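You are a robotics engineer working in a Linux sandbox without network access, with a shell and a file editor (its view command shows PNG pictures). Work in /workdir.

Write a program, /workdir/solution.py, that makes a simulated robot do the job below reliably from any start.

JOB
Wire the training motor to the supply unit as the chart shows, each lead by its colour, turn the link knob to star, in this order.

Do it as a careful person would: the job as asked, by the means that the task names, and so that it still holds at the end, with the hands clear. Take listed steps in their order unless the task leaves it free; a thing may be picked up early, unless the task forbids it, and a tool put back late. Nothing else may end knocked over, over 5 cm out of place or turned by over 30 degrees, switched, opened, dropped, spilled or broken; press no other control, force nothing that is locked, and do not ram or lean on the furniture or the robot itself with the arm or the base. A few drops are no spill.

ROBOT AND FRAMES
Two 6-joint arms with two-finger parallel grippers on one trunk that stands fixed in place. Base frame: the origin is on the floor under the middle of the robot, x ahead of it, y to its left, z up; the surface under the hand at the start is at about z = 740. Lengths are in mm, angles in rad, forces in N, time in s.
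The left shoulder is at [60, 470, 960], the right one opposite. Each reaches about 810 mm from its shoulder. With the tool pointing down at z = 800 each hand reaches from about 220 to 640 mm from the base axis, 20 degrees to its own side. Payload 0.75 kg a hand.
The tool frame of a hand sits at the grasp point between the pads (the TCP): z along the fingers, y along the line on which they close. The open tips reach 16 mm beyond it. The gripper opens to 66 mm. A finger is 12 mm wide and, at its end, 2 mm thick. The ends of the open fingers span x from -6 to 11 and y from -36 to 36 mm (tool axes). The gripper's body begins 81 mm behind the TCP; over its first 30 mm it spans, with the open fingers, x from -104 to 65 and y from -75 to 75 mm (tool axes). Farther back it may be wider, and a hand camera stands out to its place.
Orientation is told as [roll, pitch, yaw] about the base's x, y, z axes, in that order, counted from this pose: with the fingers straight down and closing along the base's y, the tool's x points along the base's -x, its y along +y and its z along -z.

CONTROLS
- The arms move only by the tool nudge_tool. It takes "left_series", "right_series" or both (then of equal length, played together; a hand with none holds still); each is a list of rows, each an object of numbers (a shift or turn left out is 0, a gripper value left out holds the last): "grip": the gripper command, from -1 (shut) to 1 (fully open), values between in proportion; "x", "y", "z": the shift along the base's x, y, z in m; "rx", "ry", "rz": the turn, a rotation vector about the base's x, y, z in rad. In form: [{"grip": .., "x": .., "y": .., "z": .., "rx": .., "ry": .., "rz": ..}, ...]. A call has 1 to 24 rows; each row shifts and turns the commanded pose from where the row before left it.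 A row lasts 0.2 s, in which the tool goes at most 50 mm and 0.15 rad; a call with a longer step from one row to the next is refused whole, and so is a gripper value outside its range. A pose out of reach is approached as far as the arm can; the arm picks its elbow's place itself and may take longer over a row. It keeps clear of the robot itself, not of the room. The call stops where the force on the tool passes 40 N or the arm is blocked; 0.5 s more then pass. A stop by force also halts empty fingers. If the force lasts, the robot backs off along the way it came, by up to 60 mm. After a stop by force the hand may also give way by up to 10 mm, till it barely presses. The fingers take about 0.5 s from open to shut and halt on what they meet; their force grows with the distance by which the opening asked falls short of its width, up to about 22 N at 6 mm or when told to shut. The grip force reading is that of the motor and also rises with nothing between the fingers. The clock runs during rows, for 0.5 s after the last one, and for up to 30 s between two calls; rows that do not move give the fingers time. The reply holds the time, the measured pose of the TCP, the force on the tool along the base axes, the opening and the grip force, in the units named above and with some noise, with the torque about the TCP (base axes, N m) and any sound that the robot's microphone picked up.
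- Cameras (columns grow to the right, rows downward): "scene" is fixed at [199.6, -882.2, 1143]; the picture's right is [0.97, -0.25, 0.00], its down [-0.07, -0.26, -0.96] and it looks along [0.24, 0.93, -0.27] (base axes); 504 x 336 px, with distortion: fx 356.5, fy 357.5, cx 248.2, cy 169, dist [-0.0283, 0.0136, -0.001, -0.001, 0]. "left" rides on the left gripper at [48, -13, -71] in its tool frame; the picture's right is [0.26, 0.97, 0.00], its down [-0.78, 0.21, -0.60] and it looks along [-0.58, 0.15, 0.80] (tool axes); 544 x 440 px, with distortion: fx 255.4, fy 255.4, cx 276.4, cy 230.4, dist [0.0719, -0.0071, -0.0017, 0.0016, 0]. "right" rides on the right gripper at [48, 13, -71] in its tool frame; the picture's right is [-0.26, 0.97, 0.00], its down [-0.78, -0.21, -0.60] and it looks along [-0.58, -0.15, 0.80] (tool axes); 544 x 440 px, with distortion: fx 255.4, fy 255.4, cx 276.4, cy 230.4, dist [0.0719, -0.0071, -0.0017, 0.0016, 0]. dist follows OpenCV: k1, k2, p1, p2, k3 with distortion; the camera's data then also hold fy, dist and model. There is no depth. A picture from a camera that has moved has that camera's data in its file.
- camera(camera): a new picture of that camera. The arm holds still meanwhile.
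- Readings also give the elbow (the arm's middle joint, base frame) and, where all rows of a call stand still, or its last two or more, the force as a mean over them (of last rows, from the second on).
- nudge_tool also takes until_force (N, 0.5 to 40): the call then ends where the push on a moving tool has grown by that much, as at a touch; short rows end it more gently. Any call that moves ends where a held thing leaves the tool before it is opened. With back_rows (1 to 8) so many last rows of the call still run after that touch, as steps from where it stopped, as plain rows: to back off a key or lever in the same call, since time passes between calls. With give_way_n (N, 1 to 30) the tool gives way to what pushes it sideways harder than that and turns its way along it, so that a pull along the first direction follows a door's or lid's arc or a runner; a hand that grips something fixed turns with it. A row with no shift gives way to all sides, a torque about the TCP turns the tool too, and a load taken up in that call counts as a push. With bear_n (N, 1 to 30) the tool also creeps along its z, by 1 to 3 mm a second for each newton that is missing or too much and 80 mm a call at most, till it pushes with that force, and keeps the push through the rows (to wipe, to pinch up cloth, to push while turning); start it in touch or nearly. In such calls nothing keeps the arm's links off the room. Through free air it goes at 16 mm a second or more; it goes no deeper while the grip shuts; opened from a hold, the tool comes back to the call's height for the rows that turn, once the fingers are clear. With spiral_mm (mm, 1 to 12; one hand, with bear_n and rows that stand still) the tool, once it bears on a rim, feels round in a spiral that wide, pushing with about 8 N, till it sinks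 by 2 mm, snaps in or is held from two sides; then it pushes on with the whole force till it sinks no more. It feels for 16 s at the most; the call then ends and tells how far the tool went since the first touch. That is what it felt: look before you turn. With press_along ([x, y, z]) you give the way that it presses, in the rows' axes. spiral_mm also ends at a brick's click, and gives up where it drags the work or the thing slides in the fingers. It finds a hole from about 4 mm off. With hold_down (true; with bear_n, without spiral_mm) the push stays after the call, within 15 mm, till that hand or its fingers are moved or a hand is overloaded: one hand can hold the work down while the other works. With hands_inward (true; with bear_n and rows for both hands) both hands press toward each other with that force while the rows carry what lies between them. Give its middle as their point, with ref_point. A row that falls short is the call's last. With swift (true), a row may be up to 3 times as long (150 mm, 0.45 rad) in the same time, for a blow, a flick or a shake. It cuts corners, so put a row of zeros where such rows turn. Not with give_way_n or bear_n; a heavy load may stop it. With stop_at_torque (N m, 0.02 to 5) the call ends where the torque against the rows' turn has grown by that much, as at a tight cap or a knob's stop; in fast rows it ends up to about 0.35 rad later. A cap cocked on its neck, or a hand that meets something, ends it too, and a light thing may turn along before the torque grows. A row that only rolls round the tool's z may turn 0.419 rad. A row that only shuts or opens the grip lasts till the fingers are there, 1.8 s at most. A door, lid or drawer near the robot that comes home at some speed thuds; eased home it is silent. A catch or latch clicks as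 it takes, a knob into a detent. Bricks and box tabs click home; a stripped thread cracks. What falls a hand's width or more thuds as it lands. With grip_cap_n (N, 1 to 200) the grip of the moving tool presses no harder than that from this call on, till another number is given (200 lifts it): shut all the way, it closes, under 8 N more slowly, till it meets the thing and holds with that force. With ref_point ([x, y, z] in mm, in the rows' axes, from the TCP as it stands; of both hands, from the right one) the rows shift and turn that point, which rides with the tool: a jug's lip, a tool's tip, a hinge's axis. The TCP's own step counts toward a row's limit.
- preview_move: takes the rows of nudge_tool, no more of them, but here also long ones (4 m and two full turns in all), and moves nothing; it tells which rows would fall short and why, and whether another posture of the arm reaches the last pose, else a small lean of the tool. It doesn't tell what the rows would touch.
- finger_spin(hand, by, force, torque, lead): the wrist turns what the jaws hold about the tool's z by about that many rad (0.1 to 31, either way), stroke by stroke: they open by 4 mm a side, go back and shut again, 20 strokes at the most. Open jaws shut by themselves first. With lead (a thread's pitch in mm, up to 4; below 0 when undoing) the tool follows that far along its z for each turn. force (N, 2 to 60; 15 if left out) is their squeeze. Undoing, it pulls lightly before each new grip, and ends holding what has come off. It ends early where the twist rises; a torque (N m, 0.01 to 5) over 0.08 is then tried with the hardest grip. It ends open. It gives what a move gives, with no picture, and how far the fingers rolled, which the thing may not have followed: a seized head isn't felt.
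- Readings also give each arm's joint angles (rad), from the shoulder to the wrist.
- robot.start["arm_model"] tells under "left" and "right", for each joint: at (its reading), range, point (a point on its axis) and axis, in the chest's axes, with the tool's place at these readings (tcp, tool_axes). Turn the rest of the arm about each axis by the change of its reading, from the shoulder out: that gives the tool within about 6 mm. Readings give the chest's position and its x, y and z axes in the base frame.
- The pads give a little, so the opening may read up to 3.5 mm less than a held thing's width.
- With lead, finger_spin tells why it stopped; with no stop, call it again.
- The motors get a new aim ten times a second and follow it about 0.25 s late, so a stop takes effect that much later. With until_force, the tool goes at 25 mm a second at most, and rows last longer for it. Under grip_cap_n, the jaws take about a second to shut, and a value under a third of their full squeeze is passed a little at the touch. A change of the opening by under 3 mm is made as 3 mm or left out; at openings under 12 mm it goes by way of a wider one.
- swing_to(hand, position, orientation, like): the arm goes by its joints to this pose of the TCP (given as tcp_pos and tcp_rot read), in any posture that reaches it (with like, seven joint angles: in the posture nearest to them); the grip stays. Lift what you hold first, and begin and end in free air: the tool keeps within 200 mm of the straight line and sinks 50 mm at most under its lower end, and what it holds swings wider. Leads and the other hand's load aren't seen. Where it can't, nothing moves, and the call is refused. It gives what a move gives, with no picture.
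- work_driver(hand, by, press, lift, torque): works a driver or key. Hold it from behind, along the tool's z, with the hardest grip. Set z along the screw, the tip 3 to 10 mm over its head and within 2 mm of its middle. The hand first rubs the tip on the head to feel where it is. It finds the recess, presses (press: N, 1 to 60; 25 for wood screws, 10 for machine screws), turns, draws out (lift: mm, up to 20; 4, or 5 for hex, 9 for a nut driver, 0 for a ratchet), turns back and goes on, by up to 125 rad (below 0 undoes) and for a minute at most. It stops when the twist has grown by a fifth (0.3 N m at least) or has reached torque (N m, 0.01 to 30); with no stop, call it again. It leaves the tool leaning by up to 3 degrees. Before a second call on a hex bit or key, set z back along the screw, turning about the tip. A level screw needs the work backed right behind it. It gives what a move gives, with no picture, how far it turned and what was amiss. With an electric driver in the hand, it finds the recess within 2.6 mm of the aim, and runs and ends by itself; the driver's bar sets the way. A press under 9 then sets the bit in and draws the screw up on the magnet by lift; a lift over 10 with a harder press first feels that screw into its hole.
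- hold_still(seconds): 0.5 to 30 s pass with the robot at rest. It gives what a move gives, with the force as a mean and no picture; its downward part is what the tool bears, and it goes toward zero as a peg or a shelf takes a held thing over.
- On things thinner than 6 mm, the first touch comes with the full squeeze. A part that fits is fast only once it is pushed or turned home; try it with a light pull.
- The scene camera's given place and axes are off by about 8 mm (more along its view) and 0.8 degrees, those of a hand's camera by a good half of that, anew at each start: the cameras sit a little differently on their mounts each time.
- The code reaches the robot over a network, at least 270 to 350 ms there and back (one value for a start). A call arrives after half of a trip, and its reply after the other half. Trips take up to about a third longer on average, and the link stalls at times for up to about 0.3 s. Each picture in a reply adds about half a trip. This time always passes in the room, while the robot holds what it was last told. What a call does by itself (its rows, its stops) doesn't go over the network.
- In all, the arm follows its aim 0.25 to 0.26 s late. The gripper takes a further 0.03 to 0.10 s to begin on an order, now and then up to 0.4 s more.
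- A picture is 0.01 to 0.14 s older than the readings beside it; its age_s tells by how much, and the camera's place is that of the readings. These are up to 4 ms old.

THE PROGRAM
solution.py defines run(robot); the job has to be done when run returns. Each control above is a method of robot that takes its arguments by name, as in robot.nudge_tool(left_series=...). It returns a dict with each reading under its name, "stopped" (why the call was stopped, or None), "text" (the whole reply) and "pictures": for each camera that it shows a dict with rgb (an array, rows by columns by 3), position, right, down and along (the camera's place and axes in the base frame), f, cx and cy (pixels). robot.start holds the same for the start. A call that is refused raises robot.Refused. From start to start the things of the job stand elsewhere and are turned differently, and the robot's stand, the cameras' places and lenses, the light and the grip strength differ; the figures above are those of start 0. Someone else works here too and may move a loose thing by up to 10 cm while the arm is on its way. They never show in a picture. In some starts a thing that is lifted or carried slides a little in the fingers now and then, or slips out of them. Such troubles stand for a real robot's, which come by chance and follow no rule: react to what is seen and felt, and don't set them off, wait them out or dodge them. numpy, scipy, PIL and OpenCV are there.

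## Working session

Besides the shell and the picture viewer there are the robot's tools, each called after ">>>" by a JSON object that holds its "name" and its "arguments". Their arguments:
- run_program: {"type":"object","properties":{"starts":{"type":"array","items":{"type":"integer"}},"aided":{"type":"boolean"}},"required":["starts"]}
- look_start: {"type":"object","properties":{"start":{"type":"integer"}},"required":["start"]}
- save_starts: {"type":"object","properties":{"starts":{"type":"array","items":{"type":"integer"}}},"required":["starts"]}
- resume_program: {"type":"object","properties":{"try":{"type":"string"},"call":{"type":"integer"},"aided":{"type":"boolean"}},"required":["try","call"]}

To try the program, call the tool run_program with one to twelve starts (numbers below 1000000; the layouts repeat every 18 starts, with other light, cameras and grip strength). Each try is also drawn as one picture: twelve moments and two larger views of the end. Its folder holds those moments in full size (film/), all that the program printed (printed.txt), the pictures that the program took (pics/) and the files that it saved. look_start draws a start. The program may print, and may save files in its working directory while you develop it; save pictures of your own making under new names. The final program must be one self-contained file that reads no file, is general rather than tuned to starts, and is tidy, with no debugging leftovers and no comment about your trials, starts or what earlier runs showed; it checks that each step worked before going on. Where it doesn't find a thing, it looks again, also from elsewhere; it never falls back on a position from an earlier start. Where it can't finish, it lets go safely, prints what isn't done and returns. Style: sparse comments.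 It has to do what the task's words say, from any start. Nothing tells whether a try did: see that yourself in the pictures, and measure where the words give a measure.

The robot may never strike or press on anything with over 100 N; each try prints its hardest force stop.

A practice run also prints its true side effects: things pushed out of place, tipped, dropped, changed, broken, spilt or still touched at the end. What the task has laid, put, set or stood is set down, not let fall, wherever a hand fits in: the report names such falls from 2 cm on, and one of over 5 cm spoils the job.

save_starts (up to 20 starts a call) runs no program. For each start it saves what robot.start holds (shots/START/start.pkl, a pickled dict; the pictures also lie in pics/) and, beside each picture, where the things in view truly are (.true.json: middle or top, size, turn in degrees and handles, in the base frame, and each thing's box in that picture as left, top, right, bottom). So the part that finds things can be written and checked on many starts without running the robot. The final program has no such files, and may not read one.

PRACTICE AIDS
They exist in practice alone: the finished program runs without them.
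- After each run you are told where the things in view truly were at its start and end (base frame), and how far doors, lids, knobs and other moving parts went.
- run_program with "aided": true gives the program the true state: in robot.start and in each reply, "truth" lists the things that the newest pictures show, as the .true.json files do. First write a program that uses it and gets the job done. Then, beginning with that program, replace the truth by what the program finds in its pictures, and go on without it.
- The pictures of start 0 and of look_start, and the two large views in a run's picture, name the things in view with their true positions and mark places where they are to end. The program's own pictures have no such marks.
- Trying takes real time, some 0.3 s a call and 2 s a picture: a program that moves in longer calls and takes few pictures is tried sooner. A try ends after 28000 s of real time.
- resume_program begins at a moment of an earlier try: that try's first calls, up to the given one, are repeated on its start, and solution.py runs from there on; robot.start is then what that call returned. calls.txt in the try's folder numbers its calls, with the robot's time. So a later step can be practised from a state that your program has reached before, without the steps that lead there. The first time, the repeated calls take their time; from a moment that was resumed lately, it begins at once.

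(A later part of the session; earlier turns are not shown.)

```bash
cd /workdir && cat src/c_arm.py src/d_see.py
```

```text
# Motion: true poses are turned into joint aims that allow for each joint's friction.

PLAY = np.radians([0.25, 0.72, 0.45, 0.15, 0.12, 0.15])
SAG = np.radians([0.0, -0.5, -1.0, 0.0, 0.2, 0.0])
STIFFNESS = np.array([90.0, 170.0, 200.0, 45.0, 130.0, 30.0])
FULL_OPENING = 66.0
REACH = 588.0
TRUNK_FRONT, TRUNK_TOP, SHOULDER_FRONT = 186.0, 852.0, 140.0
LONGEST_LEAD = 88.0


def edge_points(corners):
    """Points along the edges of a solid that is given by its cross-sections, four corners each."""
    rings = np.reshape(corners, (-1, 4, 3))[:, [0, 1, 3, 2]]
    edges = [(a, b) for ring in rings for a, b in zip(ring, np.roll(ring, 1, 0))]
    edges += [(a, b) for low, high in zip(rings, rings[1:]) for a, b in zip(low, high)]
    return np.vstack([np.linspace(a, b, int(np.linalg.norm(b - a) / 7) + 2) for a, b in edges])


@functools.lru_cache
def hand_shape(opening):
    """Points on the fingers, their rail, the camera and the gripper's housing, in the tool's axes."""
    blocks = (((-105, -78), (-38, 22), (-75, 75)), ((-95, -66), (36, 66), (-30, 30)), ((-135, -83), (-110, -38), (-40, 40)))
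    parts = [finger_corners(opening, side) for side in (1, -1)]
    parts += [[(x, y, z) for z, x, y in itertools.product(*block)] for block in blocks]
    return np.vstack([edge_points(part) for part in parts])


class Trouble(Exception):
    """A step that did not work."""


class Arm:
    def __init__(self, robot, hand):
        self.robot, self.hand, self.side = robot, hand, 1 if hand == "left" else -1
        self.chain = Chain(robot.start, hand)
        self.play, self.aim, self.asked = np.zeros(6), None, None
        self.busy, self.tugged, self.held, self.heard = False, False, None, ""
        self.read(robot.start)

    def read(self, reply):
        joints = np.array(reply[self.hand + "_joint angles"])[JOINTS]
        p, _, points, axes = self.chain.links(joints)
        J = np.cross(axes, p - points).T
        self.q = joints + J.T @ np.linalg.solve(J @ J.T + 4e4 * np.eye(3), reply[self.hand + "_tcp_pos"] - p)
        self.force = np.array(reply[self.hand + "_contact_force"], float)
        self.opening = reply[self.hand + "_gripper_width"]
        self.heard += str(reply.get("heard", ""))
        self.reply = reply  #D

    @property
    def pose(self):
        return self.chain.true_pose(self.q)

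    def stretch(self, p, R):
        """The distance from the shoulder to the wrist at this pose."""
        chain = self.chain
        return np.linalg.norm(p - R[:, 2] * np.linalg.norm(chain.tcp - chain.points[4]) - chain.points[1])

    def pulled_in(self, p, R):
        """The place moved toward the shoulder as far as it takes to reach it."""
        for _ in range(40):
            if self.stretch(p, R) > REACH + 2:
                p = p + 2 * unit((self.chain.points[1] - p) * [1, 1, 0])
        return p

    def joints_for(self, p, R, near):
        q = self.chain.solve(p, R, near + self.chain.error[:6]) if self.stretch(p, R) < REACH + 12 else None
        if q is None or (q < self.chain.limits[:, 0] + 0.05).any() or (q > self.chain.limits[:, 1] - 0.05).any():
            raise Trouble(f"the {self.hand} arm cannot reach {np.round(p)}")
        return q - self.chain.error[:6]

    def posture(self, p, R):
        """The joints for a pose anywhere in reach, with the elbow up."""
        offset = p - self.chain.points[1]
        near = np.array([-self.side * np.arctan2(offset[1], offset[0]), 0.3, 1.2, 0, 1.5, 0])
        near[5] = np.angle(np.exp(1j * turn_between(self.chain.pose(near)[1], R) @ self.chain.links(near)[3][5]))
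        return self.joints_for(p, R, near)

    def reaches(self, p, R):
        """Whether the arm takes this pose with its wrist bent and its hand clear of the robot's body."""
        try:
            q = self.posture(p, R)
        except Trouble:
            return False
        place, axes = self.chain.pose(q)
        x, _, z = (place + hand_shape(26) @ axes.T).T
        return self.stretch(p, R) <= REACH and q[4] > 0.25 and np.all(x > np.where(z < TRUNK_TOP, TRUNK_FRONT, SHOULDER_FRONT))

    def nudge(self, rows, **options):
        reply = self.robot.nudge_tool(**{self.hand + "_series": rows}, **options)
        self.read(reply)
        if reply["stopped"]:
            self.aim, self.play = None, -SAG
            note("STOP", reply["stopped"])  #D
        return reply["stopped"]

    def rows_for(self, aims):
        poses = [self.chain.pose(aim) for aim in aims]
        rows = []
        for (p0, R0), (p1, R1) in zip(poses, poses[1:]):
            shift, twist = p1 - p0, turn_between(R0, R1)
            n = int(max(np.linalg.norm(shift) / 48, np.linalg.norm(twist) / 0.145)) + 1
            rows += [dict(zip(("x", "y", "z", "rx", "ry", "rz"), map(float, np.r_[shift / 1000, twist] / n)))] * n
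        return rows

    def follow(self, path):
        """Runs through a list of joint positions; returns why it stopped, or None."""
        last, play = self.q, self.play
        aims = [last + SAG + play]
        for q in path:
            play = np.clip(play + 15 * (q - last), -PLAY, PLAY)
            aims.append(q + SAG + play)
            last = q
        rows, before = self.rows_for(aims), self.q
        for k in range(0, len(rows), 24):
            stopped = self.nudge(rows[k:k + 24])
            if stopped:
                return stopped
        slipped = (np.abs(self.q - before) > 0.003) & (np.abs(play) == PLAY)
        self.play = np.where(slipped, play + (last - self.q) / 2, np.clip(play + last - self.q, -PLAY, PLAY))
        return None

    def line(self, poses, step=35.0, start=None, slow=True):
        """Joint positions along straight lines through the poses, slowing toward the end."""
        path, q = [], self.q if start is None else start
        p0, R0 = self.chain.true_pose(q)
        for k, (p1, R1) in enumerate(poses):
            twist = turn_between(R0, R1)
            n = int(max(np.linalg.norm(p1 - p0) / step, np.linalg.norm(twist) / 0.13)) + 1
            shares = np.arange(1, n + 1) / n
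            if slow and k == len(poses) - 1:
                shares = np.r_[shares[:-1], 1 - np.array([0.45, 0.15, 0]) / n]
            for s in shares:
                q = self.joints_for(p0 + s * (p1 - p0), turn(s * twist) @ R0, q)
                path.append(q)
            p0, R0 = p1, R1
        return path

    def sweep(self, start, goal):
        """Joint positions that take the tool straight between two postures and turn it as the joints allow."""
        (p0, R0), (p1, R1) = self.chain.true_pose(start), self.chain.true_pose(goal)
        n = int(max(np.linalg.norm(p1 - p0) / 44, np.abs(goal - start).max() / 0.13, np.linalg.norm(turn_between(R0, R1)) / 0.13)) + 1
        path = []
        for share in np.arange(1, n + 1) / n:
            q = start + share * (goal - start)
            p, R = p0 + share * (p1 - p0), self.chain.true_pose(q)[1]
            with contextlib.suppress(Trouble):
                q = self.joints_for(p, R, q)
            path.append(q)
        return path

    def push(self, point, way, force, R):
        """Slides a point of the tool on with this force and attitude, each joint aimed ahead as far as its softness takes."""
        start = self.q + SAG + self.play if self.aim is None else self.aim
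        p = self.pose[0] + self.pose[1] @ point - R @ point
        q = self.joints_for(p + 0.7 * way, R, self.q)
        idle = q + SAG + np.clip(3 * (self.joints_for(p + 5 * way, R, q) - q), -PLAY, PLAY)
        p, R, points, axes = self.chain.links(q + self.chain.error[:6])
        full = idle + np.cross(axes, p + R @ point - points) @ force / 1000 / STIFFNESS
        lead = np.linalg.norm(self.chain.pose(full)[0] - self.chain.pose(self.q)[0])
        # An aim that leads too far is not kept between calls, so such a push is a pulse.
        self.aim = full if lead < LONGEST_LEAD else idle + (full - idle) * 0.85 * LONGEST_LEAD / lead
        return self.nudge(self.rows_for([*np.linspace(start, full, 4), *[full, full, self.aim] * bool(lead >= LONGEST_LEAD)]))

    def ease(self):
        if self.aim is not None:
            start, self.aim, self.play = self.aim, None, np.zeros(6)
            self.nudge(self.rows_for(np.linspace(start, self.q + SAG, 4)))

    def feel_round(self, way):
        self.ease()
        self.nudge([{"x": 0.0}] * 2, press_along=list(map(float, way)), bear_n=9, spiral_mm=5)

    def move(self, p, R, via=(), step=35.0):
        return self.follow(self.line([*via, (np.asarray(p, float), R)], step))

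    def grip(self, opening):
        if opening != self.asked:
            self.nudge([{"grip": float(np.clip(2 * opening / FULL_OPENING - 1, -1, 1))}])
            self.asked = opening

    def look(self):
        reply = self.robot.camera(camera=self.hand)
        self.heard += str(reply.get("heard", ""))
        return View(reply["pictures"][self.hand], self.chain, self.q, self.opening)


# Colours: judged against the bench mat, since each camera has its own cast and exposure.

COLOURS = ("brown", "black", "grey", "blue", "green")


def ramp(value, low, high):
    return np.clip((value - low) / (high - low), 0, 1)


def tints(pixels):
    """Red and blue over green."""
    log = np.log(pixels + 2.0)
    return log[:, ::2] - log[:, 1:2]


def mat_tint(views):
    """The mat's tint as this camera sees it; it is a little warmer than that of the fingers."""
    fingers = np.concatenate([v.rgb[v.fingers(0)][::9] for v in views])
    guess = np.median(tints(fingers[fingers.max(1) < 110]), axis=0) + [0.035, -0.105]
    spots = np.array([[x, y, BENCH] for x in range(290, 470, 5) for y in range(-250, 250, 5)], float)
    seen = np.concatenate([v.sample(v.rgb, spots)[v.shows(spots)] for v in views])
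    seen = tints(seen[seen.max(1) < 242])
    return np.median([*seen[np.abs(seen - guess).max(1) < 0.07], *[guess] * 100], axis=0)


@functools.lru_cache(maxsize=3)
def colour_maps(view):
    """For each colour, how well each pixel has it, from 0 to 1."""
    rgb = cv2.GaussianBlur(view.rgb.astype(np.float32), (0, 0), 0.7)
    log = np.log(rgb + 6)
    red, blue = (log[..., 2 * k] - log[..., 1] - np.float32(view.chain.tint[k]) for k in (0, 1))
    burnt = ramp(rgb[..., 0], 238, 252)
    mat = ((np.abs(red) < 0.07) & (np.abs(blue) < 0.08) & (rgb[..., 1] > 70)) | (rgb.max(2) > 245)
    usual = np.median(log[..., 1][mat]) if mat.sum() > 2000 else np.log(200.0)
    near = [cv2.GaussianBlur(a.astype(np.float32), (0, 0), 18) for a in (log[..., 1] * mat, mat)]
    light = log[..., 1] - (near[0] + 0.05 * np.float32(usual)) / (near[1] + 0.05)
    maps = {"blue": ramp(blue - red, 0.42, 0.75) * ramp(blue, 0.2, 0.4),
            "green": ramp(-red, 0.17, 0.4) * ramp(blue, 0.25, 0.1),
            "brown": ramp(red, 0.06, 0.17) * ramp(-light, 0.1, 0.3),
            "red": ramp(red, 0.3, 0.5), "burnt": burnt}
    plain = 1 - np.max([maps[c] for c in ("blue", "green", "brown")], axis=0)
    neutral = ramp(blue - red, 0.05, 0.21)
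    maps["black"] = plain * ramp(-light + 0.25 * neutral, 0.72, 0.95)
    maps["grey"] = plain * neutral * (1 - maps["black"]) * (1 - burnt) * (1 - cv2.dilate(maps["blue"], np.ones((5, 5))))
    maps["mat"] = 1 - np.max([maps[c] for c in COLOURS], axis=0)
    return maps


# The two units: each has a row of five sockets with coloured rings on its front.

RING_RADIUS, SOCKET_PITCH, SOCKET_HEIGHT = 10.0, 40.0, 48.0
UNIT_SIZE = np.array([87.0, 216.0, 80.0])
RINGS = {"supply": (None, None, None, "blue", "green"), "motor": ("green", "red", "red", "red", "blue")}


class Solid:
    """A box that the hands must keep clear of."""

    def __init__(self, centre, axes, size):
        self.centre, self.axes, self.half = centre, axes, np.asarray(size) / 2

    def distance(self, points):
        out = np.abs((points - self.centre) @ self.axes) - self.half
        return np.linalg.norm(np.maximum(out, 0), axis=-1) + np.minimum(out.max(-1), 0)

    def hides(self, view, points):
        eye = (view.place - self.centre) @ self.axes
        ray = (points - view.place) @ self.axes + 1e-9
        a, b = (-self.half - eye) / ray, (self.half - eye) / ray
        enter, leave = np.minimum(a, b).max(-1), np.maximum(a, b).min(-1)
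        return (enter < leave) & (enter < 1) & (leave > 0)


class Unit:
    def __init__(self, name, middle, yaw):
        self.name, self.middle, self.yaw = name, np.array(middle, float), yaw

    @property
    def axes(self):
        """Inward, to the left, up."""
        return turn(self.yaw * UP)

    @property
    def sockets(self):
        return self.middle - SOCKET_PITCH * np.arange(-2, 3)[:, None] * self.axes[:, 1]

    def solid(self, margin=0.0):
        offset = [UNIT_SIZE[0] / 2, 0, UNIT_SIZE[2] / 2 - SOCKET_HEIGHT]
        return Solid(self.middle + self.axes @ offset, self.axes, UNIT_SIZE + 2 * margin)


def nearest_point(places, rays):
    across = np.eye(3) - rays[:, :, None] * rays[:, None]
    return np.linalg.solve(across.sum(0) + 1e-9 * np.eye(3), np.einsum("nij,nj->i", across, places))


def ring_blobs(view):
    """Coloured ellipses, each with the ray to it and the distance at which it has a ring's size."""
    maps, hidden, found = colour_maps(view), view.fingers(2), []
    for colour in ("green", "blue", "red"):
        mask = ((maps[colour] > 0.5) & ~hidden).astype(np.uint8)
        for outline in cv2.findContours(mask, cv2.RETR_EXTERNAL, cv2.CHAIN_APPROX_NONE)[0]:
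            if not 16 < len(outline) < 250:
                continue
            filled = cv2.drawContours(np.zeros_like(mask), [outline], 0, 1, cv2.FILLED)
            rays = view.rays(view.straighten(cv2.findNonZero(filled)))
            flat, spread, _ = np.linalg.svd((rays - rays.mean(0)) / np.sqrt(len(rays)), full_matrices=False)
            within = np.linalg.norm(flat[:, :2], axis=1) * np.sqrt(len(rays)) < 2.05
            if within.mean() > 0.97 and spread[1] > 0.3 * spread[0]:
                found.append((colour, view.place, unit(rays.mean(0)), RING_RADIUS / (2 * spread[0])))
    return found


def find_units(views):
    """The units whose rings the views agree on."""
    blobs = [b for v in views for b in ring_blobs(v)]
    if len(blobs) < 8:
        return {}
    colours, places, rays, ranges = (np.array(a) for a in zip(*blobs))

    def agree(point, colour, within):
        reach = point - places
        ahead = np.sum(reach * rays, 1)
        off = np.linalg.norm(reach - ahead[:, None] * rays, axis=1)
        return (colours == colour) & (off < within) & (np.abs(ahead / ranges - 1) < 0.25)

    rings = {"green": [], "blue": [], "red": []}
    for i, j in itertools.combinations(range(len(blobs)), 2):
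        if colours[i] == colours[j] and rays[i] @ rays[j] < 0.98:
            point = nearest_point(places[[i, j]], rays[[i, j]])
            backers = agree(point, colours[i], 3.0)
            if backers[i] and backers[j] and abs(point[2] - BENCH - SOCKET_HEIGHT) < 30:
                point = nearest_point(places[backers], rays[backers])
                if all(np.linalg.norm(point - other) > 2 for other in rings[colours[i]]):
                    rings[colours[i]].append(point)
    units = {}
    for name, row in RINGS.items():
        best = 4
        for (i, first), (j, second) in itertools.combinations([r for r in enumerate(row) if r[1]], 2):
            for a, b in itertools.product(rings[first], rings[second]):
                step = (a - b) / (j - i)
                if abs(np.linalg.norm(step) - SOCKET_PITCH) > 3 or step[1] < 25 or abs(step[2]) > 3:
                    continue
                trial = Unit(name, a + (i - 2) * step, np.arctan2(-step[0], step[1]))
                votes = sum(agree(s, c, 3.0).sum() for s, c in zip(trial.sockets, row) if c)
                if votes > best:
                    units[name], best = trial, votes
    return units


def sight_ring(view, socket, axes, within=3.5, hidden=None):
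    """Where a ring's rim is centred on the plane of its face, or None where it is not plain to see."""
    toward = socket - view.place
    pixel = np.linalg.norm(toward) / view.f[0]
    if unit(toward) @ axes[:, 0] < 0.3 or pixel > 1.5:
        return None
    angles, radii = np.arange(48) * np.pi / 24, np.arange(-4, 4.01, 0.25)
    spokes = np.c_[np.cos(angles), np.sin(angles)]
    image = np.sqrt(cv2.GaussianBlur(view.rgb.astype(np.float32), (0, 0), 0.6))
    shift = np.zeros(2)
    for reach in (within, 1.5):
        points = socket + (shift + spokes[:, None] * (RING_RADIUS + radii)[:, None]) @ axes[:, 1:].T
        shown = view.shows(points) & (True if hidden is None else ~hidden(points))
        slope = np.gradient(ndimage.gaussian_filter1d(view.sample(image, points), 1.5, axis=1), axis=1)
        strength = np.maximum(slope.sum(2), 0) * ndimage.binary_erosion(shown, np.ones((1, 7)))
        grid = np.arange(-reach, reach + 0.01, 0.25)
        moves = np.array(list(itertools.product(grid, grid)))
        index = np.clip(np.round((moves @ spokes.T + 4) * 4).astype(int), 0, len(radii) - 1)
        move = moves[np.sqrt(strength[np.arange(48), index]).sum(1).argmax()]
        window = np.abs(radii - (spokes @ move)[:, None]) < 1.3
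        weight = (strength * window) ** 3
        edge = (weight @ radii) / (weight.sum(1) + 1e-12)
        peak = (strength * window).max(1)
        use = (peak > max(0.12, 0.3 * np.percentile(peak, 85))) & (shown | ~window).all(1)
        for _ in range(2):
            if use.sum() < 16 or np.linalg.eigvalsh(spokes[use].T @ spokes[use])[0] < 4:
                return None
            move = np.linalg.lstsq(spokes[use], edge[use], rcond=None)[0]
            use &= np.abs(edge - spokes @ move) < 0.5
        shift = shift + move
    return socket + axes[:, 1:] @ shift if use.sum() >= 16 else None


def ring_tracks(units, views):
    """For each socket of each unit, its sightings."""
    tracks = {}
    for box in units.values():
        for k, socket in enumerate(box.sockets):
            seen = [(i, sight_ring(v, socket, box.axes)) for i, v in enumerate(views)]
            tracks[box.name, k] = [(i, views[i].straighten(views[i].project(p))[0]) for i, p in seen if p is not None]
    return tracks


def fit_unit(box, views, tracks):
    """Sets the unit where its rings were sighted; returns how many sightings agree."""
    sightings = [(k, views[i], spot) for k in range(5) for i, spot in tracks[box.name, k]]
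    if len(sightings) < 6:
        return 0

    def miss(x):
        sockets = Unit(box.name, x[:3], x[3] / 100).sockets
        local = np.array([(sockets[k] - v.place) @ v.axes for k, v, _ in sightings])
        return (local[:, :2] - local[:, 2:] * [spot for _, _, spot in sightings]).ravel()

    fit = least_squares(miss, np.r_[box.middle, 100 * box.yaw], loss="cauchy", f_scale=0.5)
    box.middle, box.yaw = fit.x[:3], fit.x[3] / 100
    return int((np.linalg.norm(fit.fun.reshape(-1, 2), axis=1) < 1).sum())


# The chart stands behind the supply unit. Its rows of dots run in the order of the sockets.

def chart_plane(supply, marks):
    """A point on the chart, and its axes to the right and upward."""
    local = (marks - supply.middle) @ supply.axes
    local = local[(local[:, 0] > UNIT_SIZE[0] + 10) & (local[:, 0] < 400) & (np.abs(local[:, 1] - 30) < 160) & (local[:, 2] > 35)]
    if len(local) < 12:
        return None
    terms, chance = np.c_[np.ones(len(local)), local[:, 1:]], np.random.default_rng(0)
    picks = [chance.choice(len(local), 3, replace=False) for _ in range(200)]
    fits = [np.abs(terms @ np.linalg.lstsq(terms[k], local[k, 0], rcond=None)[0] - local[:, 0]) < 2 for k in picks]
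    agree = max(fits, key=np.sum)
    depth, skewed, lean = np.linalg.lstsq(terms[agree], local[agree, 0], rcond=None)[0]
    right = supply.axes @ unit([-skewed, -1, 0])
    upward = supply.axes @ [lean, 0, 1]
    return supply.middle + supply.axes @ [depth + 90 * lean, 0, 90], right, unit(upward - right * (upward @ right))


def chart_picture(plane, units, views):
    """The chart seen square on, a pixel to a millimetre, with its paper made white."""
    centre, right, upward = plane
    points = centre + np.arange(-360, 260)[None, :, None] * right - np.arange(-170, 150)[:, None, None] * upward
    total, count = np.zeros(points.shape), np.zeros(points.shape[:2])
    for view in views:
        toward = centre - view.place
        shown = view.shows(points, 6) & ~np.any([u.solid(4).hides(view, points) for u in units.values()], axis=0)
        if shown.mean() < 0.1 or unit(toward) @ np.cross(upward, right) < 0.5 or np.linalg.norm(toward) > 520:
            continue
        picture = view.sample(view.rgb, points).astype(np.float32) + 1
        paper = np.dstack([ndimage.maximum_filter(ndimage.uniform_filter(c * shown, 5), 45) for c in picture.transpose(2, 0, 1)])
        weight = shown * ramp(-paper.min(2), -262, -245)
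        total += weight[..., None] * picture / np.maximum(paper, 1)
        count += weight
    return ((total + 1e-3) / (count[..., None] + 1e-3)).astype(np.float32)


def ink_colour(ink):
    red, green, blue = np.log(ink + 0.02)
    if blue - red > 0.35 and blue > green + 0.15:
        return "blue"
    if green - red > 0.25:
        return "green"
    if red - blue > 0.3:
        return "brown"
    return "black" if green < -0.75 else "grey"


def read_chart(picture):
    """For each colour, the numbers of its sockets on the supply and the motor; None where it isn't legible."""
    ink = 1 - picture.min(2)
    solid = cv2.morphologyEx(ink, cv2.MORPH_OPEN, cv2.getStructuringElement(cv2.MORPH_ELLIPSE, (11, 11)))
    spots = cv2.GaussianBlur(solid, (0, 0), 4) - cv2.GaussianBlur(solid, (0, 0), 10)
    dots = np.argwhere((spots == ndimage.maximum_filter(spots, 25)) & (spots > 0.04))
    columns, smooth = [], cv2.GaussianBlur(picture, (0, 0), 2)
    for top, bottom in itertools.combinations(dots, 2):
        height, slant = bottom - top
        if 70 < height < 220 and abs(slant) < 0.06 * height:
            apart = np.linalg.norm(np.linspace(top, bottom, 5)[:, None] - dots, axis=2)
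            column = dots[apart.argmin(1)]
            colours = [ink_colour(smooth[r, c]) for r, c in column]
            if apart.min(1).max() < 3.5 and set(colours) == set(COLOURS):
                columns.append((top[1], colours))
    if len(columns) != 2:
        return None
    (_, supply), (_, motor) = sorted(columns)
    return {colour: {"supply": supply.index(colour), "motor": motor.index(colour)} for colour in COLOURS}
```

```bash
cd /workdir && cat src/e_plug.py src/f_site.py
```

```text
# Plugs. A plug's own axes: along its pin, to the left, up; its place is the middle of its body.

HALF_BODY, HALF_WIDTH, PIN_TIP, TAIL_END, LEAD_LENGTH = 16.0, 6.5, 32.0, 28.0, 550.0
BODY = np.array([corner * (np.array([HALF_BODY, HALF_WIDTH, HALF_WIDTH]) - 1.1 * (1 - axis))
                 for corner in itertools.product((-1, 1), repeat=3) for axis in np.eye(3)])
TOP = BODY[BODY[:, 2] > 6]


def round_part(*sections):
    angles = np.arange(12) * np.pi / 6
    return np.array([[x, r * np.cos(a), r * np.sin(a)] for x, r in sections for a in angles])


TAIL = round_part((-HALF_BODY, 4.4), (-TAIL_END, 2.5))
CORD = round_part((-TAIL_END, 2.5), (-TAIL_END - 10, 4.0))
PIN = round_part((HALF_BODY, 2.0), (PIN_TIP - 1.4, 2.0), (PIN_TIP, 0.9))


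def changes(x=(0,), y=(0,), z=(0,), pitch=(0,), yaw=(0,)):
    return np.array(list(itertools.product(x, y, z, (0,), pitch, yaw)), float)


LYING = changes(np.arange(-4, 4.1), np.arange(-2, 2.1), (-2, 0, 2, 5), (-0.12, 0, 0.12), (-0.1, 0, 0.1))
ON_BENCH = (3, 3, 2.5, 0.03, 0.06, 0.15)
STANDING_OUT = changes(x=np.arange(-13, 3.1, 0.5), y=(-1.5, 0, 1.5))
SLIPPED = changes(x=np.arange(-7, 7.1, 0.7), z=np.arange(-7, 4.1), pitch=np.arange(-0.36, 0.37, 0.04))


class Plug:
    def __init__(self, colour, place, axes, score=0.0):
        self.colour, self.place, self.axes, self.score = colour, np.array(place, float), axes, score
        self.under = set()

    def at(self, local):
        return self.place + np.asarray(local, float) @ self.axes.T

    def moved(self, change):
        """Shifted and turned in its own axes."""
        return Plug(self.colour, self.at(change[:3]), self.axes @ turn(change[3:]), self.score)

    def solid(self):
        return Solid(self.at([-2, 0, 0]), self.axes, [2 * HALF_BODY + 12, 2 * HALF_WIDTH, 2 * HALF_WIDTH])


class BenchMap:
    """The colours on a patch of the bench, seen from above."""
    CELL, STEP = 1.25, 5.0

    def __init__(self, views, solids, low, high, height):
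        self.low, self.height = np.array(low, float), height
        x, y = np.meshgrid(*(np.arange(a, b, self.CELL) for a, b in zip(low, high)), indexing="ij")
        grid, names = np.dstack([x, y, np.full_like(x, height)]), COLOURS + ("mat",)
        total, weight = np.zeros(x.shape + (len(names),), np.float32), np.zeros(x.shape, np.float32)
        for view, rows in itertools.product(views, [slice(k, k + 60) for k in range(0, len(x), 60)]):
            points = grid[rows]
            distance = np.linalg.norm(view.place - points, axis=2)
            steep = (view.place[2] - height) / distance
            shown = view.shows(points) & (steep > 0.5) & (distance < 520)
            for solid in solids:
                shown[shown] = ~solid.hides(view, points[shown])
            if shown.any():
                seen = view.sample(np.dstack([colour_maps(view)[c] for c in names + ("burnt",)]), points)
                worth = shown * steep ** 4 * (300 / distance) ** 2 * (1 - 0.7 * seen[..., -1])
                total[rows] += worth[..., None] * seen[..., :-1]
                weight[rows] += worth
        self.known = (weight > 0).astype(np.float32)
        self.maps = dict(zip(names, (total / np.maximum(weight, 1e-6)[..., None]).transpose(2, 0, 1)))
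        bare = cv2.morphologyEx(np.uint8((self.maps["mat"] > 0.5) | (weight == 0)), cv2.MORPH_OPEN, np.ones((6, 6)))
        patches = ndimage.label(cv2.morphologyEx(bare, cv2.MORPH_CLOSE, np.ones((25, 25))))[0]
        self.on_mat = np.float32(patches == 1 + np.argmax(np.bincount(patches.ravel(), self.known.ravel(), 2)[1:]))

    def value(self, image, points):
        cells = (np.asarray(points)[..., :2] - self.low) / self.CELL
        return ndimage.map_coordinates(image, np.moveaxis(cells, -1, 0), order=1, mode="nearest")

    def plugs(self, colour):
        """Whatever looks like a plug of this colour, the best first."""
        own = self.maps[colour]
        # Glare turns a black plug's flat top grey, but not its round tail.
        top = own + 0.9 * self.maps["grey"] * (colour == "black")
        core, known = (cv2.GaussianBlur(a, (0, 0), 3.5 / self.CELL) for a in (top, self.known))
        core = core / np.maximum(known, 0.7) * (ndimage.maximum_filter(own, 51) > 0.5)
        around = cv2.blur(self.maps["mat"], (45, 45)) / np.maximum(cv2.blur(self.known, (45, 45)), 0.05)
        peaks = np.argwhere((core == ndimage.maximum_filter(core, 9)) & (core > 0.55) & (around > 0.3))
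        parts = [np.array(list(itertools.product(x, y)), float) for x, y in (
            (np.linspace(-14, 14, 8), (-4.5, -1.5, 1.5, 4.5)), (np.linspace(-14, 14, 8), (-12, 12)),
            (np.linspace(-38, -20, 6), (0,)), ((-30, -26, -22, 22, 26, 30), (-7.5, 7.5)), ((40, 43, 46), (-3, 0, 3)),
            ((24, 28), (0,)))]
        weights = (1, -0.6, 0.35, -0.4, -0.3, 0 if colour == "grey" else -0.15)
        yaws = np.arange(72) * np.pi / 36
        frames = turn(yaws[:, None] * UP)
        shifts = np.array(list(itertools.product(np.arange(-8, 8.1, 2), (-1.5, 0, 1.5))))
        found = []
        for peak in sorted(peaks, key=lambda k: -core[tuple(k)])[:90]:
            centre = self.low + peak * self.CELL
            spots = [centre + np.einsum("aij,spj->aspi", frames[:, :2, :2], shifts[:, None] + part) for part in parts]
            score = sum(w * self.value(image, at).mean(2) for w, image, at in zip(weights, [top, top] + 4 * [own], spots))
            a, s = np.unravel_index(score.argmax(), score.shape)
            plug = Plug(colour, np.r_[centre + frames[a, :2, :2] @ shifts[s], self.height - 1], frames[a], score.max())
            if plug.score > 0.5:
                plug.score *= (0.5 + 0.5 * self.cord(plug)) * self.tail_matches(plug) * (1 - 0.7 * self.stripe(plug))
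                plug.score *= 0.55 + 0.45 * self.value(self.on_mat, plug.at(BODY)).mean()
                found.append(plug)
        best = []
        for plug in sorted(found, key=lambda p: -p.score):
            if plug.score > 0.45 and all(np.linalg.norm(plug.place - p.place) > 22 for p in best):
                best.append(plug)
        return best

    def stripe(self, plug):
        """How plainly its colour runs straight on past both ends, as that of a line on the bench does, from 0 to 1."""
        angle = np.linspace(-0.1, 0.1, 9)[:, None, None]
        line = np.r_[-75:-37:4, 38:76:4][:, None] * np.dstack([np.cos(angle), np.sin(angle), 0 * angle])
        left, middle, right = (self.value(self.maps[plug.colour], plug.at(line + [0, y, 0])) for y in (-9, 0, 9))
        return float(ramp(np.percentile(middle - np.maximum(left, right), 15, axis=-1).max(), 0.1, 0.35))

    def tail_matches(self, plug):
        """Tells black from grey by the tail, from 0 to 1."""
        spots = plug.at([[x, y, 0] for x in np.arange(-34, -18, 2) for y in (-1, 1)])
        blacker = np.mean(self.value(self.maps["black"] - self.maps["grey"], spots))
        return float(ramp({"black": blacker, "grey": -blacker}.get(plug.colour, 1), -0.2, 0.1))

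    def cord(self, plug):
        """How plainly a thin cord of its colour runs over the mat from the plug's tail, from 0 to 1."""
        run = np.arange(0, 45, 3.0)
        start, first, second = np.array(list(itertools.product(np.linspace(-0.3, 0.3, 7), *[np.linspace(-0.04, 0.04, 9)] * 2))).T
        angle = start[:, None] + first[:, None] * np.minimum(run, 21) + second[:, None] * np.maximum(run - 21, 0)
        along = np.dstack([-np.cos(angle), np.sin(angle), 0 * angle]) @ plug.axes.T
        line, aside = plug.at([-TAIL_END, 0, 0]) + 3 * np.cumsum(along, 1), 7 * np.cross(UP, along)
        own, mat = self.maps[plug.colour], self.maps["mat"]
        beside = np.maximum(*(self.value(own, line + k * aside) for k in (1, -1)))
        on_mat = 0.3 + 0.7 * np.minimum(*(self.value(mat, line + k * aside) for k in (1, -1)))
        seen = self.value(self.known, line)
        plain = ramp(self.value(own, line) - beside, 0.1, 0.5) * on_mat
        return float(np.max((plain * seen + 0.5 * (1 - seen)).mean(1)))

    def follow_cord(self, plug, steps=24):
        """Places along the plug's cord, a step apart: x, y, the heading and how plain the cord is to see there."""
        own, bends = self.maps[plug.colour], np.linspace(-0.3, 0.3, 9)
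        tracks, totals = np.array([[[*plug.at([-TAIL_END, 0, 0])[:2], heading(plug.axes) + np.pi, 0]]]), np.zeros(1)
        for _ in range(steps):
            x, y, angle, _ = np.repeat(tracks[:, -1], len(bends), 0).T
            bend = np.tile(bends, len(tracks))
            along = np.column_stack([np.cos(angle + bend), np.sin(angle + bend)])
            spots, aside = np.column_stack([x, y]) + self.STEP * along, 7 * along[:, ::-1] * [-1, 1]
            plain = self.value(own, spots) - np.maximum(self.value(own, spots + aside), self.value(own, spots - aside))
            totals = np.repeat(totals, len(bends)) + plain - 2 * bend ** 2
            best = np.argsort(-totals)[:200]
            ends = np.column_stack([spots, angle + bend, plain])[best, None]
            tracks, totals = np.hstack([tracks[best // len(bends)], ends]), totals[best]
        return tracks[0]

    def foreign(self, colour):
        """The maps of the other colours; glare on black passes for grey, so that one is left out."""
        return {c: self.maps[c] for c in COLOURS if c != colour and (c, colour) != ("grey", "black")}

    def lying_over(self, plug):
        """The colours of the cords that cross over this plug or the start of its cord."""
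        track = self.follow_cord(plug)
        track = track[:1 + max(np.flatnonzero(track[:, 3] > 0.4), default=0), :2]
        path = np.vstack([plug.at([[x, 0, 0] for x in np.arange(12, -TAIL_END, -self.STEP)])[:, :2], track])
        line = np.linspace(path[:-1], path[1:], 4, endpoint=False, axis=1).reshape(-1, 2)
        own = self.value(self.maps[plug.colour], line)
        return {c for c, image in self.foreign(plug.colour).items() if np.sum(self.value(image, line) - own > 0.45) >= 2}

    def clear_cord(self, colour):
        """Places where a cord of this colour lies on the mat with nothing beside it, each with its heading."""
        spots = self.low + self.CELL * np.argwhere((self.maps[colour] > 0.55) & (self.on_mat > 0))[::3]
        angles = np.arange(18) * np.pi / 18
        frames = turn(angles[:, None] * UP)[:, :2, :2]
        middle, beside = (spots[:, None, None] + np.einsum("aij,pj->api", frames, list(itertools.product(np.arange(-16, 17, 4), y)))
                          for y in ((0,), (-13, -8, 8, 13)))
        plain = self.value(self.maps[colour], middle).mean(2) + 2 * (self.value(self.maps["mat"], beside).mean(2) - 1)
        return [(spot, angles[row.argmax()]) for spot, row in zip(spots, plain) if row.max() > 0.45]


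def outline(plug, view, body=BODY):
    """Points on the plug's visible edges, in its own axes, with their normals in the picture and their kind."""
    parts = {"body": body, "tail": TAIL, "pin": PIN, "cord": CORD}
    pixels = {name: view.project(plug.at(part)).astype(np.float32) for name, part in parts.items()}
    hulls = {name: cv2.convexHull(p, returnPoints=False)[:, 0] for name, p in pixels.items()}
    points, normals, kinds = [], [], []
    for name in ("body", "tail", "pin"):
        others = [pixels[other][hulls[other]] for other in parts if other != name]
        for i, j in zip(hulls[name], np.roll(hulls[name], -1)):
            a, b = pixels[name][i], pixels[name][j]
            n = int(min(np.round(np.linalg.norm(b - a) / 2 + 0.2), 40))
            normal = unit([b[1] - a[1], a[0] - b[0] + 1e-9])
            normal *= np.sign(normal @ (a - pixels[name].mean(0)))
            for share in (np.arange(n) + 0.5) / n:
                if all(cv2.pointPolygonTest(o, tuple(map(float, a + share * (b - a))), True) < -1.5 for o in others):
                    points.append(parts[name][i] + share * (parts[name][j] - parts[name][i]))
                    normals.append(normal)
                    kinds.append(name)
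    return np.array(points), np.array(normals), np.array(kinds)


class EdgeFinder:
    """How well the edges in a picture bear out a plug's outline."""
    OFFSETS = np.arange(-16, 16.01, 0.5)

    def __init__(self, view, colour, solids, body):
        self.view, self.solids, self.body, maps = view, solids, body, colour_maps(view)
        self.own = maps[colour] + {"black": 0.6 * maps["grey"], "grey": 0.4 * maps["black"]}.get(colour, 0)
        self.foreign = np.max([maps[c] for c in COLOURS if c != colour and {c, colour} != {"black", "grey"}], axis=0)
        self.image = cv2.GaussianBlur(view.rgb.astype(np.float32), (0, 0), 0.6)
        self.free = np.pad(~view.fingers(3)[2:-2, 2:-2], 2).astype(np.float32)

    def profiles(self, plug):
        """For each outline point: edges across it of the right and of any kind, its slopes, whether it counts and is covered."""
        local, normals, kinds = outline(plug, self.view, self.body)
        points = plug.at(local)
        keep = self.view.sample(self.free, points) > 0.99
        for solid in self.solids:
            keep &= ~solid.hides(self.view, points)
        if keep.sum() < 8:
            return (np.zeros((0, len(self.OFFSETS))),) * 2 + (np.zeros((0, 6)), keep[:0], keep[:0])
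        local, normals, kinds, pixels = local[keep], normals[keep], kinds[keep], self.view.project(points[keep])
        lines = (pixels[:, None] + self.OFFSETS[:, None] * normals[:, None]).astype(np.float32)
        image, own, foreign, free = (cv2.remap(a, lines[..., 0], lines[..., 1], cv2.INTER_LINEAR)
                                     for a in (self.image, self.own, self.foreign, self.free))
        covered = (foreign - own)[:, (self.OFFSETS < 0) & (self.OFFSETS > -3)].mean(1) > 0.3
        slope = np.linalg.norm(ndimage.gaussian_filter1d(image, 1.2, axis=1, order=1), axis=2) * (free > 0.99)
        level = np.sqrt(image.mean((1, 2)))[:, None]
        own = np.pad(ndimage.uniform_filter1d(own, 4, axis=1), ((0, 0), (4, 4)), mode="edge")
        inner, outer, edge = own[:, :-8], own[:, 8:], slope / (slope + 0.9 * level + 1e-6)
        fitting = np.where(kinds[:, None] == "pin", 0.7 * (1 - 0.8 * outer), 0.1 + 0.2 * inner + 0.7 * ramp(inner - outer, 0, 0.7))
        moves = [self.view.project(plug.moved(d).at(local)) - pixels for d in 1e-3 * np.eye(6)]
        return fitting * edge, edge * ramp(inner, 0.1, 0.5), np.einsum("kni,ni->nk", moves, normals) / 1e-3, kinds != "pin", covered


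def fit_plug(plug, views, spread, solids=(), search=None, body=BODY):
    """The pose near the given one that fits the pictures; its score is the share of the outline that is borne out."""
    finders, start, change = [EdgeFinder(v, plug.colour, solids, body) for v in views], plug, np.zeros(6)
    offsets, prior = EdgeFinder.OFFSETS, np.diag(np.array(spread, float) ** -2)
    for window in (None,) * 2 * (search is not None) + (3.0, 2.0, 1.5, 1.2, 1.2):
        strength, plain, J, counts, covered = (np.concatenate(a) for a in zip(*(f.profiles(plug) for f in finders)))
        if len(J) < 25:
            return Plug(plug.colour, start.place, start.axes)
        if window is None:
            index = np.clip(np.round(2 * ((search - change) @ J.T - offsets[0])).astype(int), 0, len(offsets) - 1)
            gain = ndimage.gaussian_filter1d(strength, 1.5, axis=1)[np.arange(len(J)), index].sum(1)
            change = search[np.argmax(gain - 0.25 * np.sum(search ** 2 * np.diag(prior), 1))]
        else:
            near = strength * np.exp(-0.5 * (offsets / window) ** 2)
            peak = offsets[near.argmax(1)]
            weight = (strength * (np.abs(offsets - peak[:, None]) <= 1.5)) ** 4
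            miss, sure = weight @ offsets / (weight.sum(1) + 1e-12), near.max(1)
            weight = sure / (1 + (miss / (0.6 * window)) ** 2)
            change = change + np.linalg.solve((J.T * weight) @ J + prior, (J.T * weight) @ miss - prior @ change)
        plug = start.moved(change)
    borne = (plain[np.arange(len(J)), near.argmax(1)] > 0.2) & (np.abs(miss) < 1.5)
    plug.score = float(np.sum(borne & counts & ~covered) / max(np.sum(counts & ~covered), 0.7 * counts.sum(), 1))
    return plug


# The bench: what stands and lies where, and how the hands get about on it.

# Poses for the left hand, mirrored for the right: x, y, z, roll, pitch, yaw.
BENCH_VIEWS = [(320, 380, 1000, 0.0, 0.1, 0.0), (450, 350, 1000, 0.0, 0.05, 0.2), (470, 170, 990, -0.2, 0.05, -0.1),
               (380, 100, 1000, -0.15, -0.1, 0.0), (300, 120, 1000, 0.0, 0.1, 0.2)]
UNIT_VIEWS = [(400, 40, 930, -0.4, 0.1, 1.1), (400, 80, 885, -0.45, -0.3, 0.0), (330, 60, 890, -0.2, -0.55, -0.3),
              (330, 200, 890, 0.1, -0.55, -0.2), (380, 320, 885, 0.2, -0.35, -0.6), (410, 350, 950, 0.0, -0.35, -1.2)]
SPARE_VIEWS = [(360, 260, 1050, 0.0, -0.45, -0.2), (360, 120, 1060, -0.2, -0.4, 0.2), (300, 30, 960, -0.3, -0.45, 0.0),
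               (340, 300, 940, 0.2, -0.5, 0.2)]
REST = (300, 430, 1020, 0.0, 0.0, 0.0)
FINGERTIP = np.array([2.25, 0.0, 16.0])
SIGHT = unit([-0.24, 0.0, 0.97])


def leaning(arm, p, angle):
    """A turn that leans the hand back toward its shoulder."""
    return turn(angle * unit(np.cross(UP, arm.chain.points[1] - p)))


class Site:
    def __init__(self, robot):
        self.arms = [Arm(robot, hand) for hand in HANDS]
        self.units, self.wiring, self.loose, self.seated, self.not_there = {}, None, [], {}, []
        self.slope = np.array([0.0, 0.0, BENCH])

    def bench(self, p):
        return self.slope @ [p[0], p[1], 1]

    def solids(self, margin=0.0, but=None):
        solids = [box.solid(margin) for box in self.units.values()]
        if "motor" in self.units:
            box = self.units["motor"]
            solids += [Solid(box.middle + box.axes @ centre, box.axes, size) for centre, size in
                       (([55, 0, 43], [40, 40, 22]), ([145, 0, 8], [110, 150, 112]))]
        return solids + [plug.solid() for plug in self.seated.values() if plug is not but]

    def clearance(self, p, R, opening, solids, held=None):
        shape = hand_shape(round(opening))
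        if held is not None:
            shape = np.vstack([shape, held.at(BODY), held.at(PIN[-12:])])
        points = p + shape @ R.T
        return min([s.distance(points).min() for s in solids if s.distance(p) < 220], default=99.0)

    def travel(self, arm, p, R):
        """Up, across and down, by the lowest way that is clear."""
        for other in self.arms:
            if other is not arm and other.busy:
                self.rest(other)
        arm.busy = True
        solids, held, (p0, R0) = self.solids(), arm.held, arm.pose
        ends = [(p0, R0), (np.asarray(p, float), R)]
        room = min(6.0, *(self.clearance(a, b, arm.opening, solids, held) - 1 for a, b in ends))
        short = bool(np.linalg.norm(p - p0) < 40 and np.linalg.norm(turn_between(R0, R)) < 0.3)
        for height in (0,) * short + (90, 125, 160, 210):
            tops = [(arm.pulled_in(np.r_[a[:2], max(a[2], self.bench(a) + height)], b), b) for a, b in ends]
            rise = arm.line([tops[0]], 45, slow=False) if np.linalg.norm(tops[0][0] - p0) > 2 else []
            across = arm.sweep((rise or [arm.q])[-1], arm.posture(*tops[1])) if height else []
            path = rise + across + arm.line([ends[1]], 30, start=(rise + across or [arm.q])[-1])
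            if all(self.clearance(*arm.chain.true_pose(q), arm.opening, solids, held) > room for q in path):
                if arm.follow(path):
                    arm.tugged = True
                    raise Trouble(f"the {arm.hand} hand met something on its way")
                return
        raise Trouble(f"the {arm.hand} hand has no clear way")

    def visit(self, arm, pose):
        x, y, z, roll, pitch, yaw = pose
        self.travel(arm, np.array([x, y * arm.side, z], float), attitude(roll * arm.side, pitch, yaw * arm.side))

    def rest(self, arm):
        self.visit(arm, REST)
        arm.busy = False

    def look_around(self, arm, poses):
        views = []
        for pose in poses:
            self.visit(arm, pose)
            arm.grip(FULL_OPENING)
            views.append(arm.look())
            keep("survey", views[-1])  #D
        return views

    def look_down(self, arm, target, yaw, distance=210.0, pitch=0.0):
        """A picture with the target in the part that the fingers leave free."""
        options = itertools.product(np.radians(np.arange(0, 41, 5)), 0.6 * np.arange(4, -5, -1))
        for lean, twist in sorted(options, key=lambda option: option[0] + 0.15 * option[1] ** 2):
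            R = leaning(arm, target, lean) @ attitude(0, pitch, yaw + twist)
            p = target - R @ (arm.chain.mount[0] + distance * SIGHT)
            if arm.reaches(p, R) and self.clearance(p, R, FULL_OPENING, self.solids()) > 8:
                self.travel(arm, p, R)
                arm.grip(FULL_OPENING)
                return arm.look()
        raise Trouble(f"the {arm.hand} hand cannot look at {np.round(target)}")

    def survey(self):
        """Calibrates the arms, and finds the units, the wiring and the plugs."""
        chains = [arm.chain for arm in self.arms]
        for arm in self.arms:
            self.rest(arm)
        views = [v for arm in self.arms for v in self.look_around(arm, BENCH_VIEWS + UNIT_VIEWS)]
        for attempt in range(2):
            support, marks = calibrate(chains, views)
            note("support", support)  #D
            for chain in chains:
                chain.tint = mat_tint([v for v in views if v.chain is chain])
            colour_maps.cache_clear()
            self.units = find_units(views)
            if len(self.units) == 2:
                plane = chart_plane(self.units["supply"], marks)
                self.wiring = plane and read_chart(chart_picture(plane, self.units, views))
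            borne = [sum(n >= 15 for n, v in zip(support, views) if v.chain is chain) for chain in chains]
            note("units", list(self.units), self.wiring, borne)  #D
            if self.wiring and min(borne) >= 4 or attempt:
                break
            views += [v for arm in self.arms for v in self.look_around(arm, SPARE_VIEWS)]
        if not self.wiring:
            raise Trouble("the chart cannot be read" if len(self.units) == 2 else "the units were not found")
        tracks = ring_tracks(self.units, views)
        for box in self.units.values():
            fit_unit(box, views, tracks)
        self.slope[2] = np.mean([box.middle[2] for box in self.units.values()]) - SOCKET_HEIGHT
        for arm, name in zip(self.arms[::-1], ("motor", "supply")):
            views += self.look_at_sockets(arm, self.units[name])
        tracks = ring_tracks(self.units, views)
        calibrate(chains, views, [t for t in tracks.values() if len(t) > 2])
        for box in self.units.values():
            fit_unit(box, views, tracks)
            note(box.name, box.middle, np.degrees(box.yaw), [len(tracks[box.name, k]) for k in range(5)])  #D
        LOG["err"] = {a.hand: a.chain.error.copy() for a in self.arms}  #D
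        self.find_loose(views)
        points = [p.place - HALF_WIDTH * UP for p in self.loose]
        points = np.array(points + [s - SOCKET_HEIGHT * UP for box in self.units.values() for s in box.sockets[::2]])
        terms = np.c_[points[:, :2], np.ones(len(points))]
        self.slope = least_squares(lambda x: np.r_[terms @ x - points[:, 2], 100 * x[:2]], self.slope, loss="cauchy").x
        note("bench", self.slope * [1e3, 1e3, 1], terms @ self.slope - points[:, 2])  #D

    def look_at_sockets(self, arm, box):
        views = []
        for socket in box.sockets[::2]:
            for lean in np.radians(np.arange(0, 36, 5)):
                R = leaning(arm, socket, lean) @ attitude(0, -0.3, box.yaw)
                p = socket + box.axes @ [-75, 0, 25]
                if arm.reaches(p, R) and self.clearance(p, R, arm.opening, self.solids()) > 15:
                    self.travel(arm, p, R)
                    views.append(arm.look())
                    keep("sockets", views[-1])  #D
                    break
        return views

    def fit_lying(self, plug, views, spread=ON_BENCH, search=LYING):
        """A plug's pose on the bench or on what lies there."""
        def worth(seen):
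            return seen.score - 0.08 * max(0, self.bench(seen.place) + HALF_WIDTH - 2 - seen.place[2])

        # A grey plug's sides may take on the mat's colour, so that only its top stands out.
        bodies = (BODY, TOP) if plug.colour == "grey" else (BODY,)
        return max((fit_plug(plug, views, spread, self.solids(), search, body) for body in bodies), key=worth)

    def plugs_in(self, views, bench_map, colour, expected=None):
        """The plugs of a colour on a map whose outlines the best of the pictures bear out."""
        found = []
        for guess in bench_map.plugs(colour)[:6] + ([Plug(colour, expected.place, expected.axes)] if expected else []):
            guess.place[2] = self.bench(guess.place) + HALF_WIDTH
            near = [v for v in views if v.shows(guess.at(BODY)).all() and unit(v.place - guess.place)[2] > 0.6]
            near = sorted(near, key=lambda v: np.linalg.norm(v.place - guess.place))[:3]
            if near:
                plug = self.fit_lying(guess, near)
                LOG["cands"].append((len(LOG["calls"]), colour, plug.place, guess.score, plug.score, len(near)))  #D
                if plug.score > (0.62 if guess.score else 0.9) and all(np.linalg.norm(plug.place - p.place) > 22 for p in found):
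                    doubt = sum(0.3 for p in self.not_there if p.colour == colour and np.linalg.norm(p.place - plug.place) < 20)
                    doubt += 0.4 * (1 - bench_map.value(bench_map.on_mat, plug.at(BODY)).mean())
                    found.append(Plug(colour, plug.place, plug.axes, plug.score + 0.5 * guess.score - doubt))
        return sorted(found, key=lambda p: -p.score)

    def find_loose(self, views, before=()):
        """Notes the likeliest plugs; one that was seen before and is missing now is taken to lie where it did."""
        bench_map, self.loose = BenchMap(views, self.solids(4), (190, -560), (640, 560), self.bench([400, 0]) + 7.5), []
        for colour in filter(self.open_sockets, COLOURS):
            wired = [p.place for p in self.seated.values() if p.colour == colour]
            found = [p for p in self.plugs_in(views, bench_map, colour)
                     if p.score > 0.8 and all(np.linalg.norm(p.place - end) < LEAD_LENGTH for end in wired)]
            found += [Plug(colour, old.place, old.axes, 0.9) for old in before
                      if old.colour == colour and all(p.score < 0.9 or np.linalg.norm(p.place - old.place) > 150 for p in found)]
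            self.loose += sorted(found, key=lambda p: -p.score)[:len(self.open_sockets(colour))]
        note("loose", *[f"{p.colour}{p.place[:2].astype(int)}{p.score:.2f}" for p in self.loose])  #D
        return bench_map

    def scan(self):
        """Finds the loose plugs anew, with more pictures while some are in doubt; returns the map."""
        views, before = [], self.loose
        for poses in (BENCH_VIEWS, UNIT_VIEWS[1:5], SPARE_VIEWS):
            views += [v for arm in sorted(self.arms, key=lambda arm: not arm.busy) for v in self.look_around(arm, poses)]
            bench_map = self.find_loose(views, before)
            if self.count() == 10 and all(plug.score > 0.95 for plug in self.loose):
                break
        return bench_map

    def count(self):
        return len(self.loose) + len(self.seated)

    def open_sockets(self, colour):
        return [name for name in RINGS if (name, colour) not in self.seated]
```

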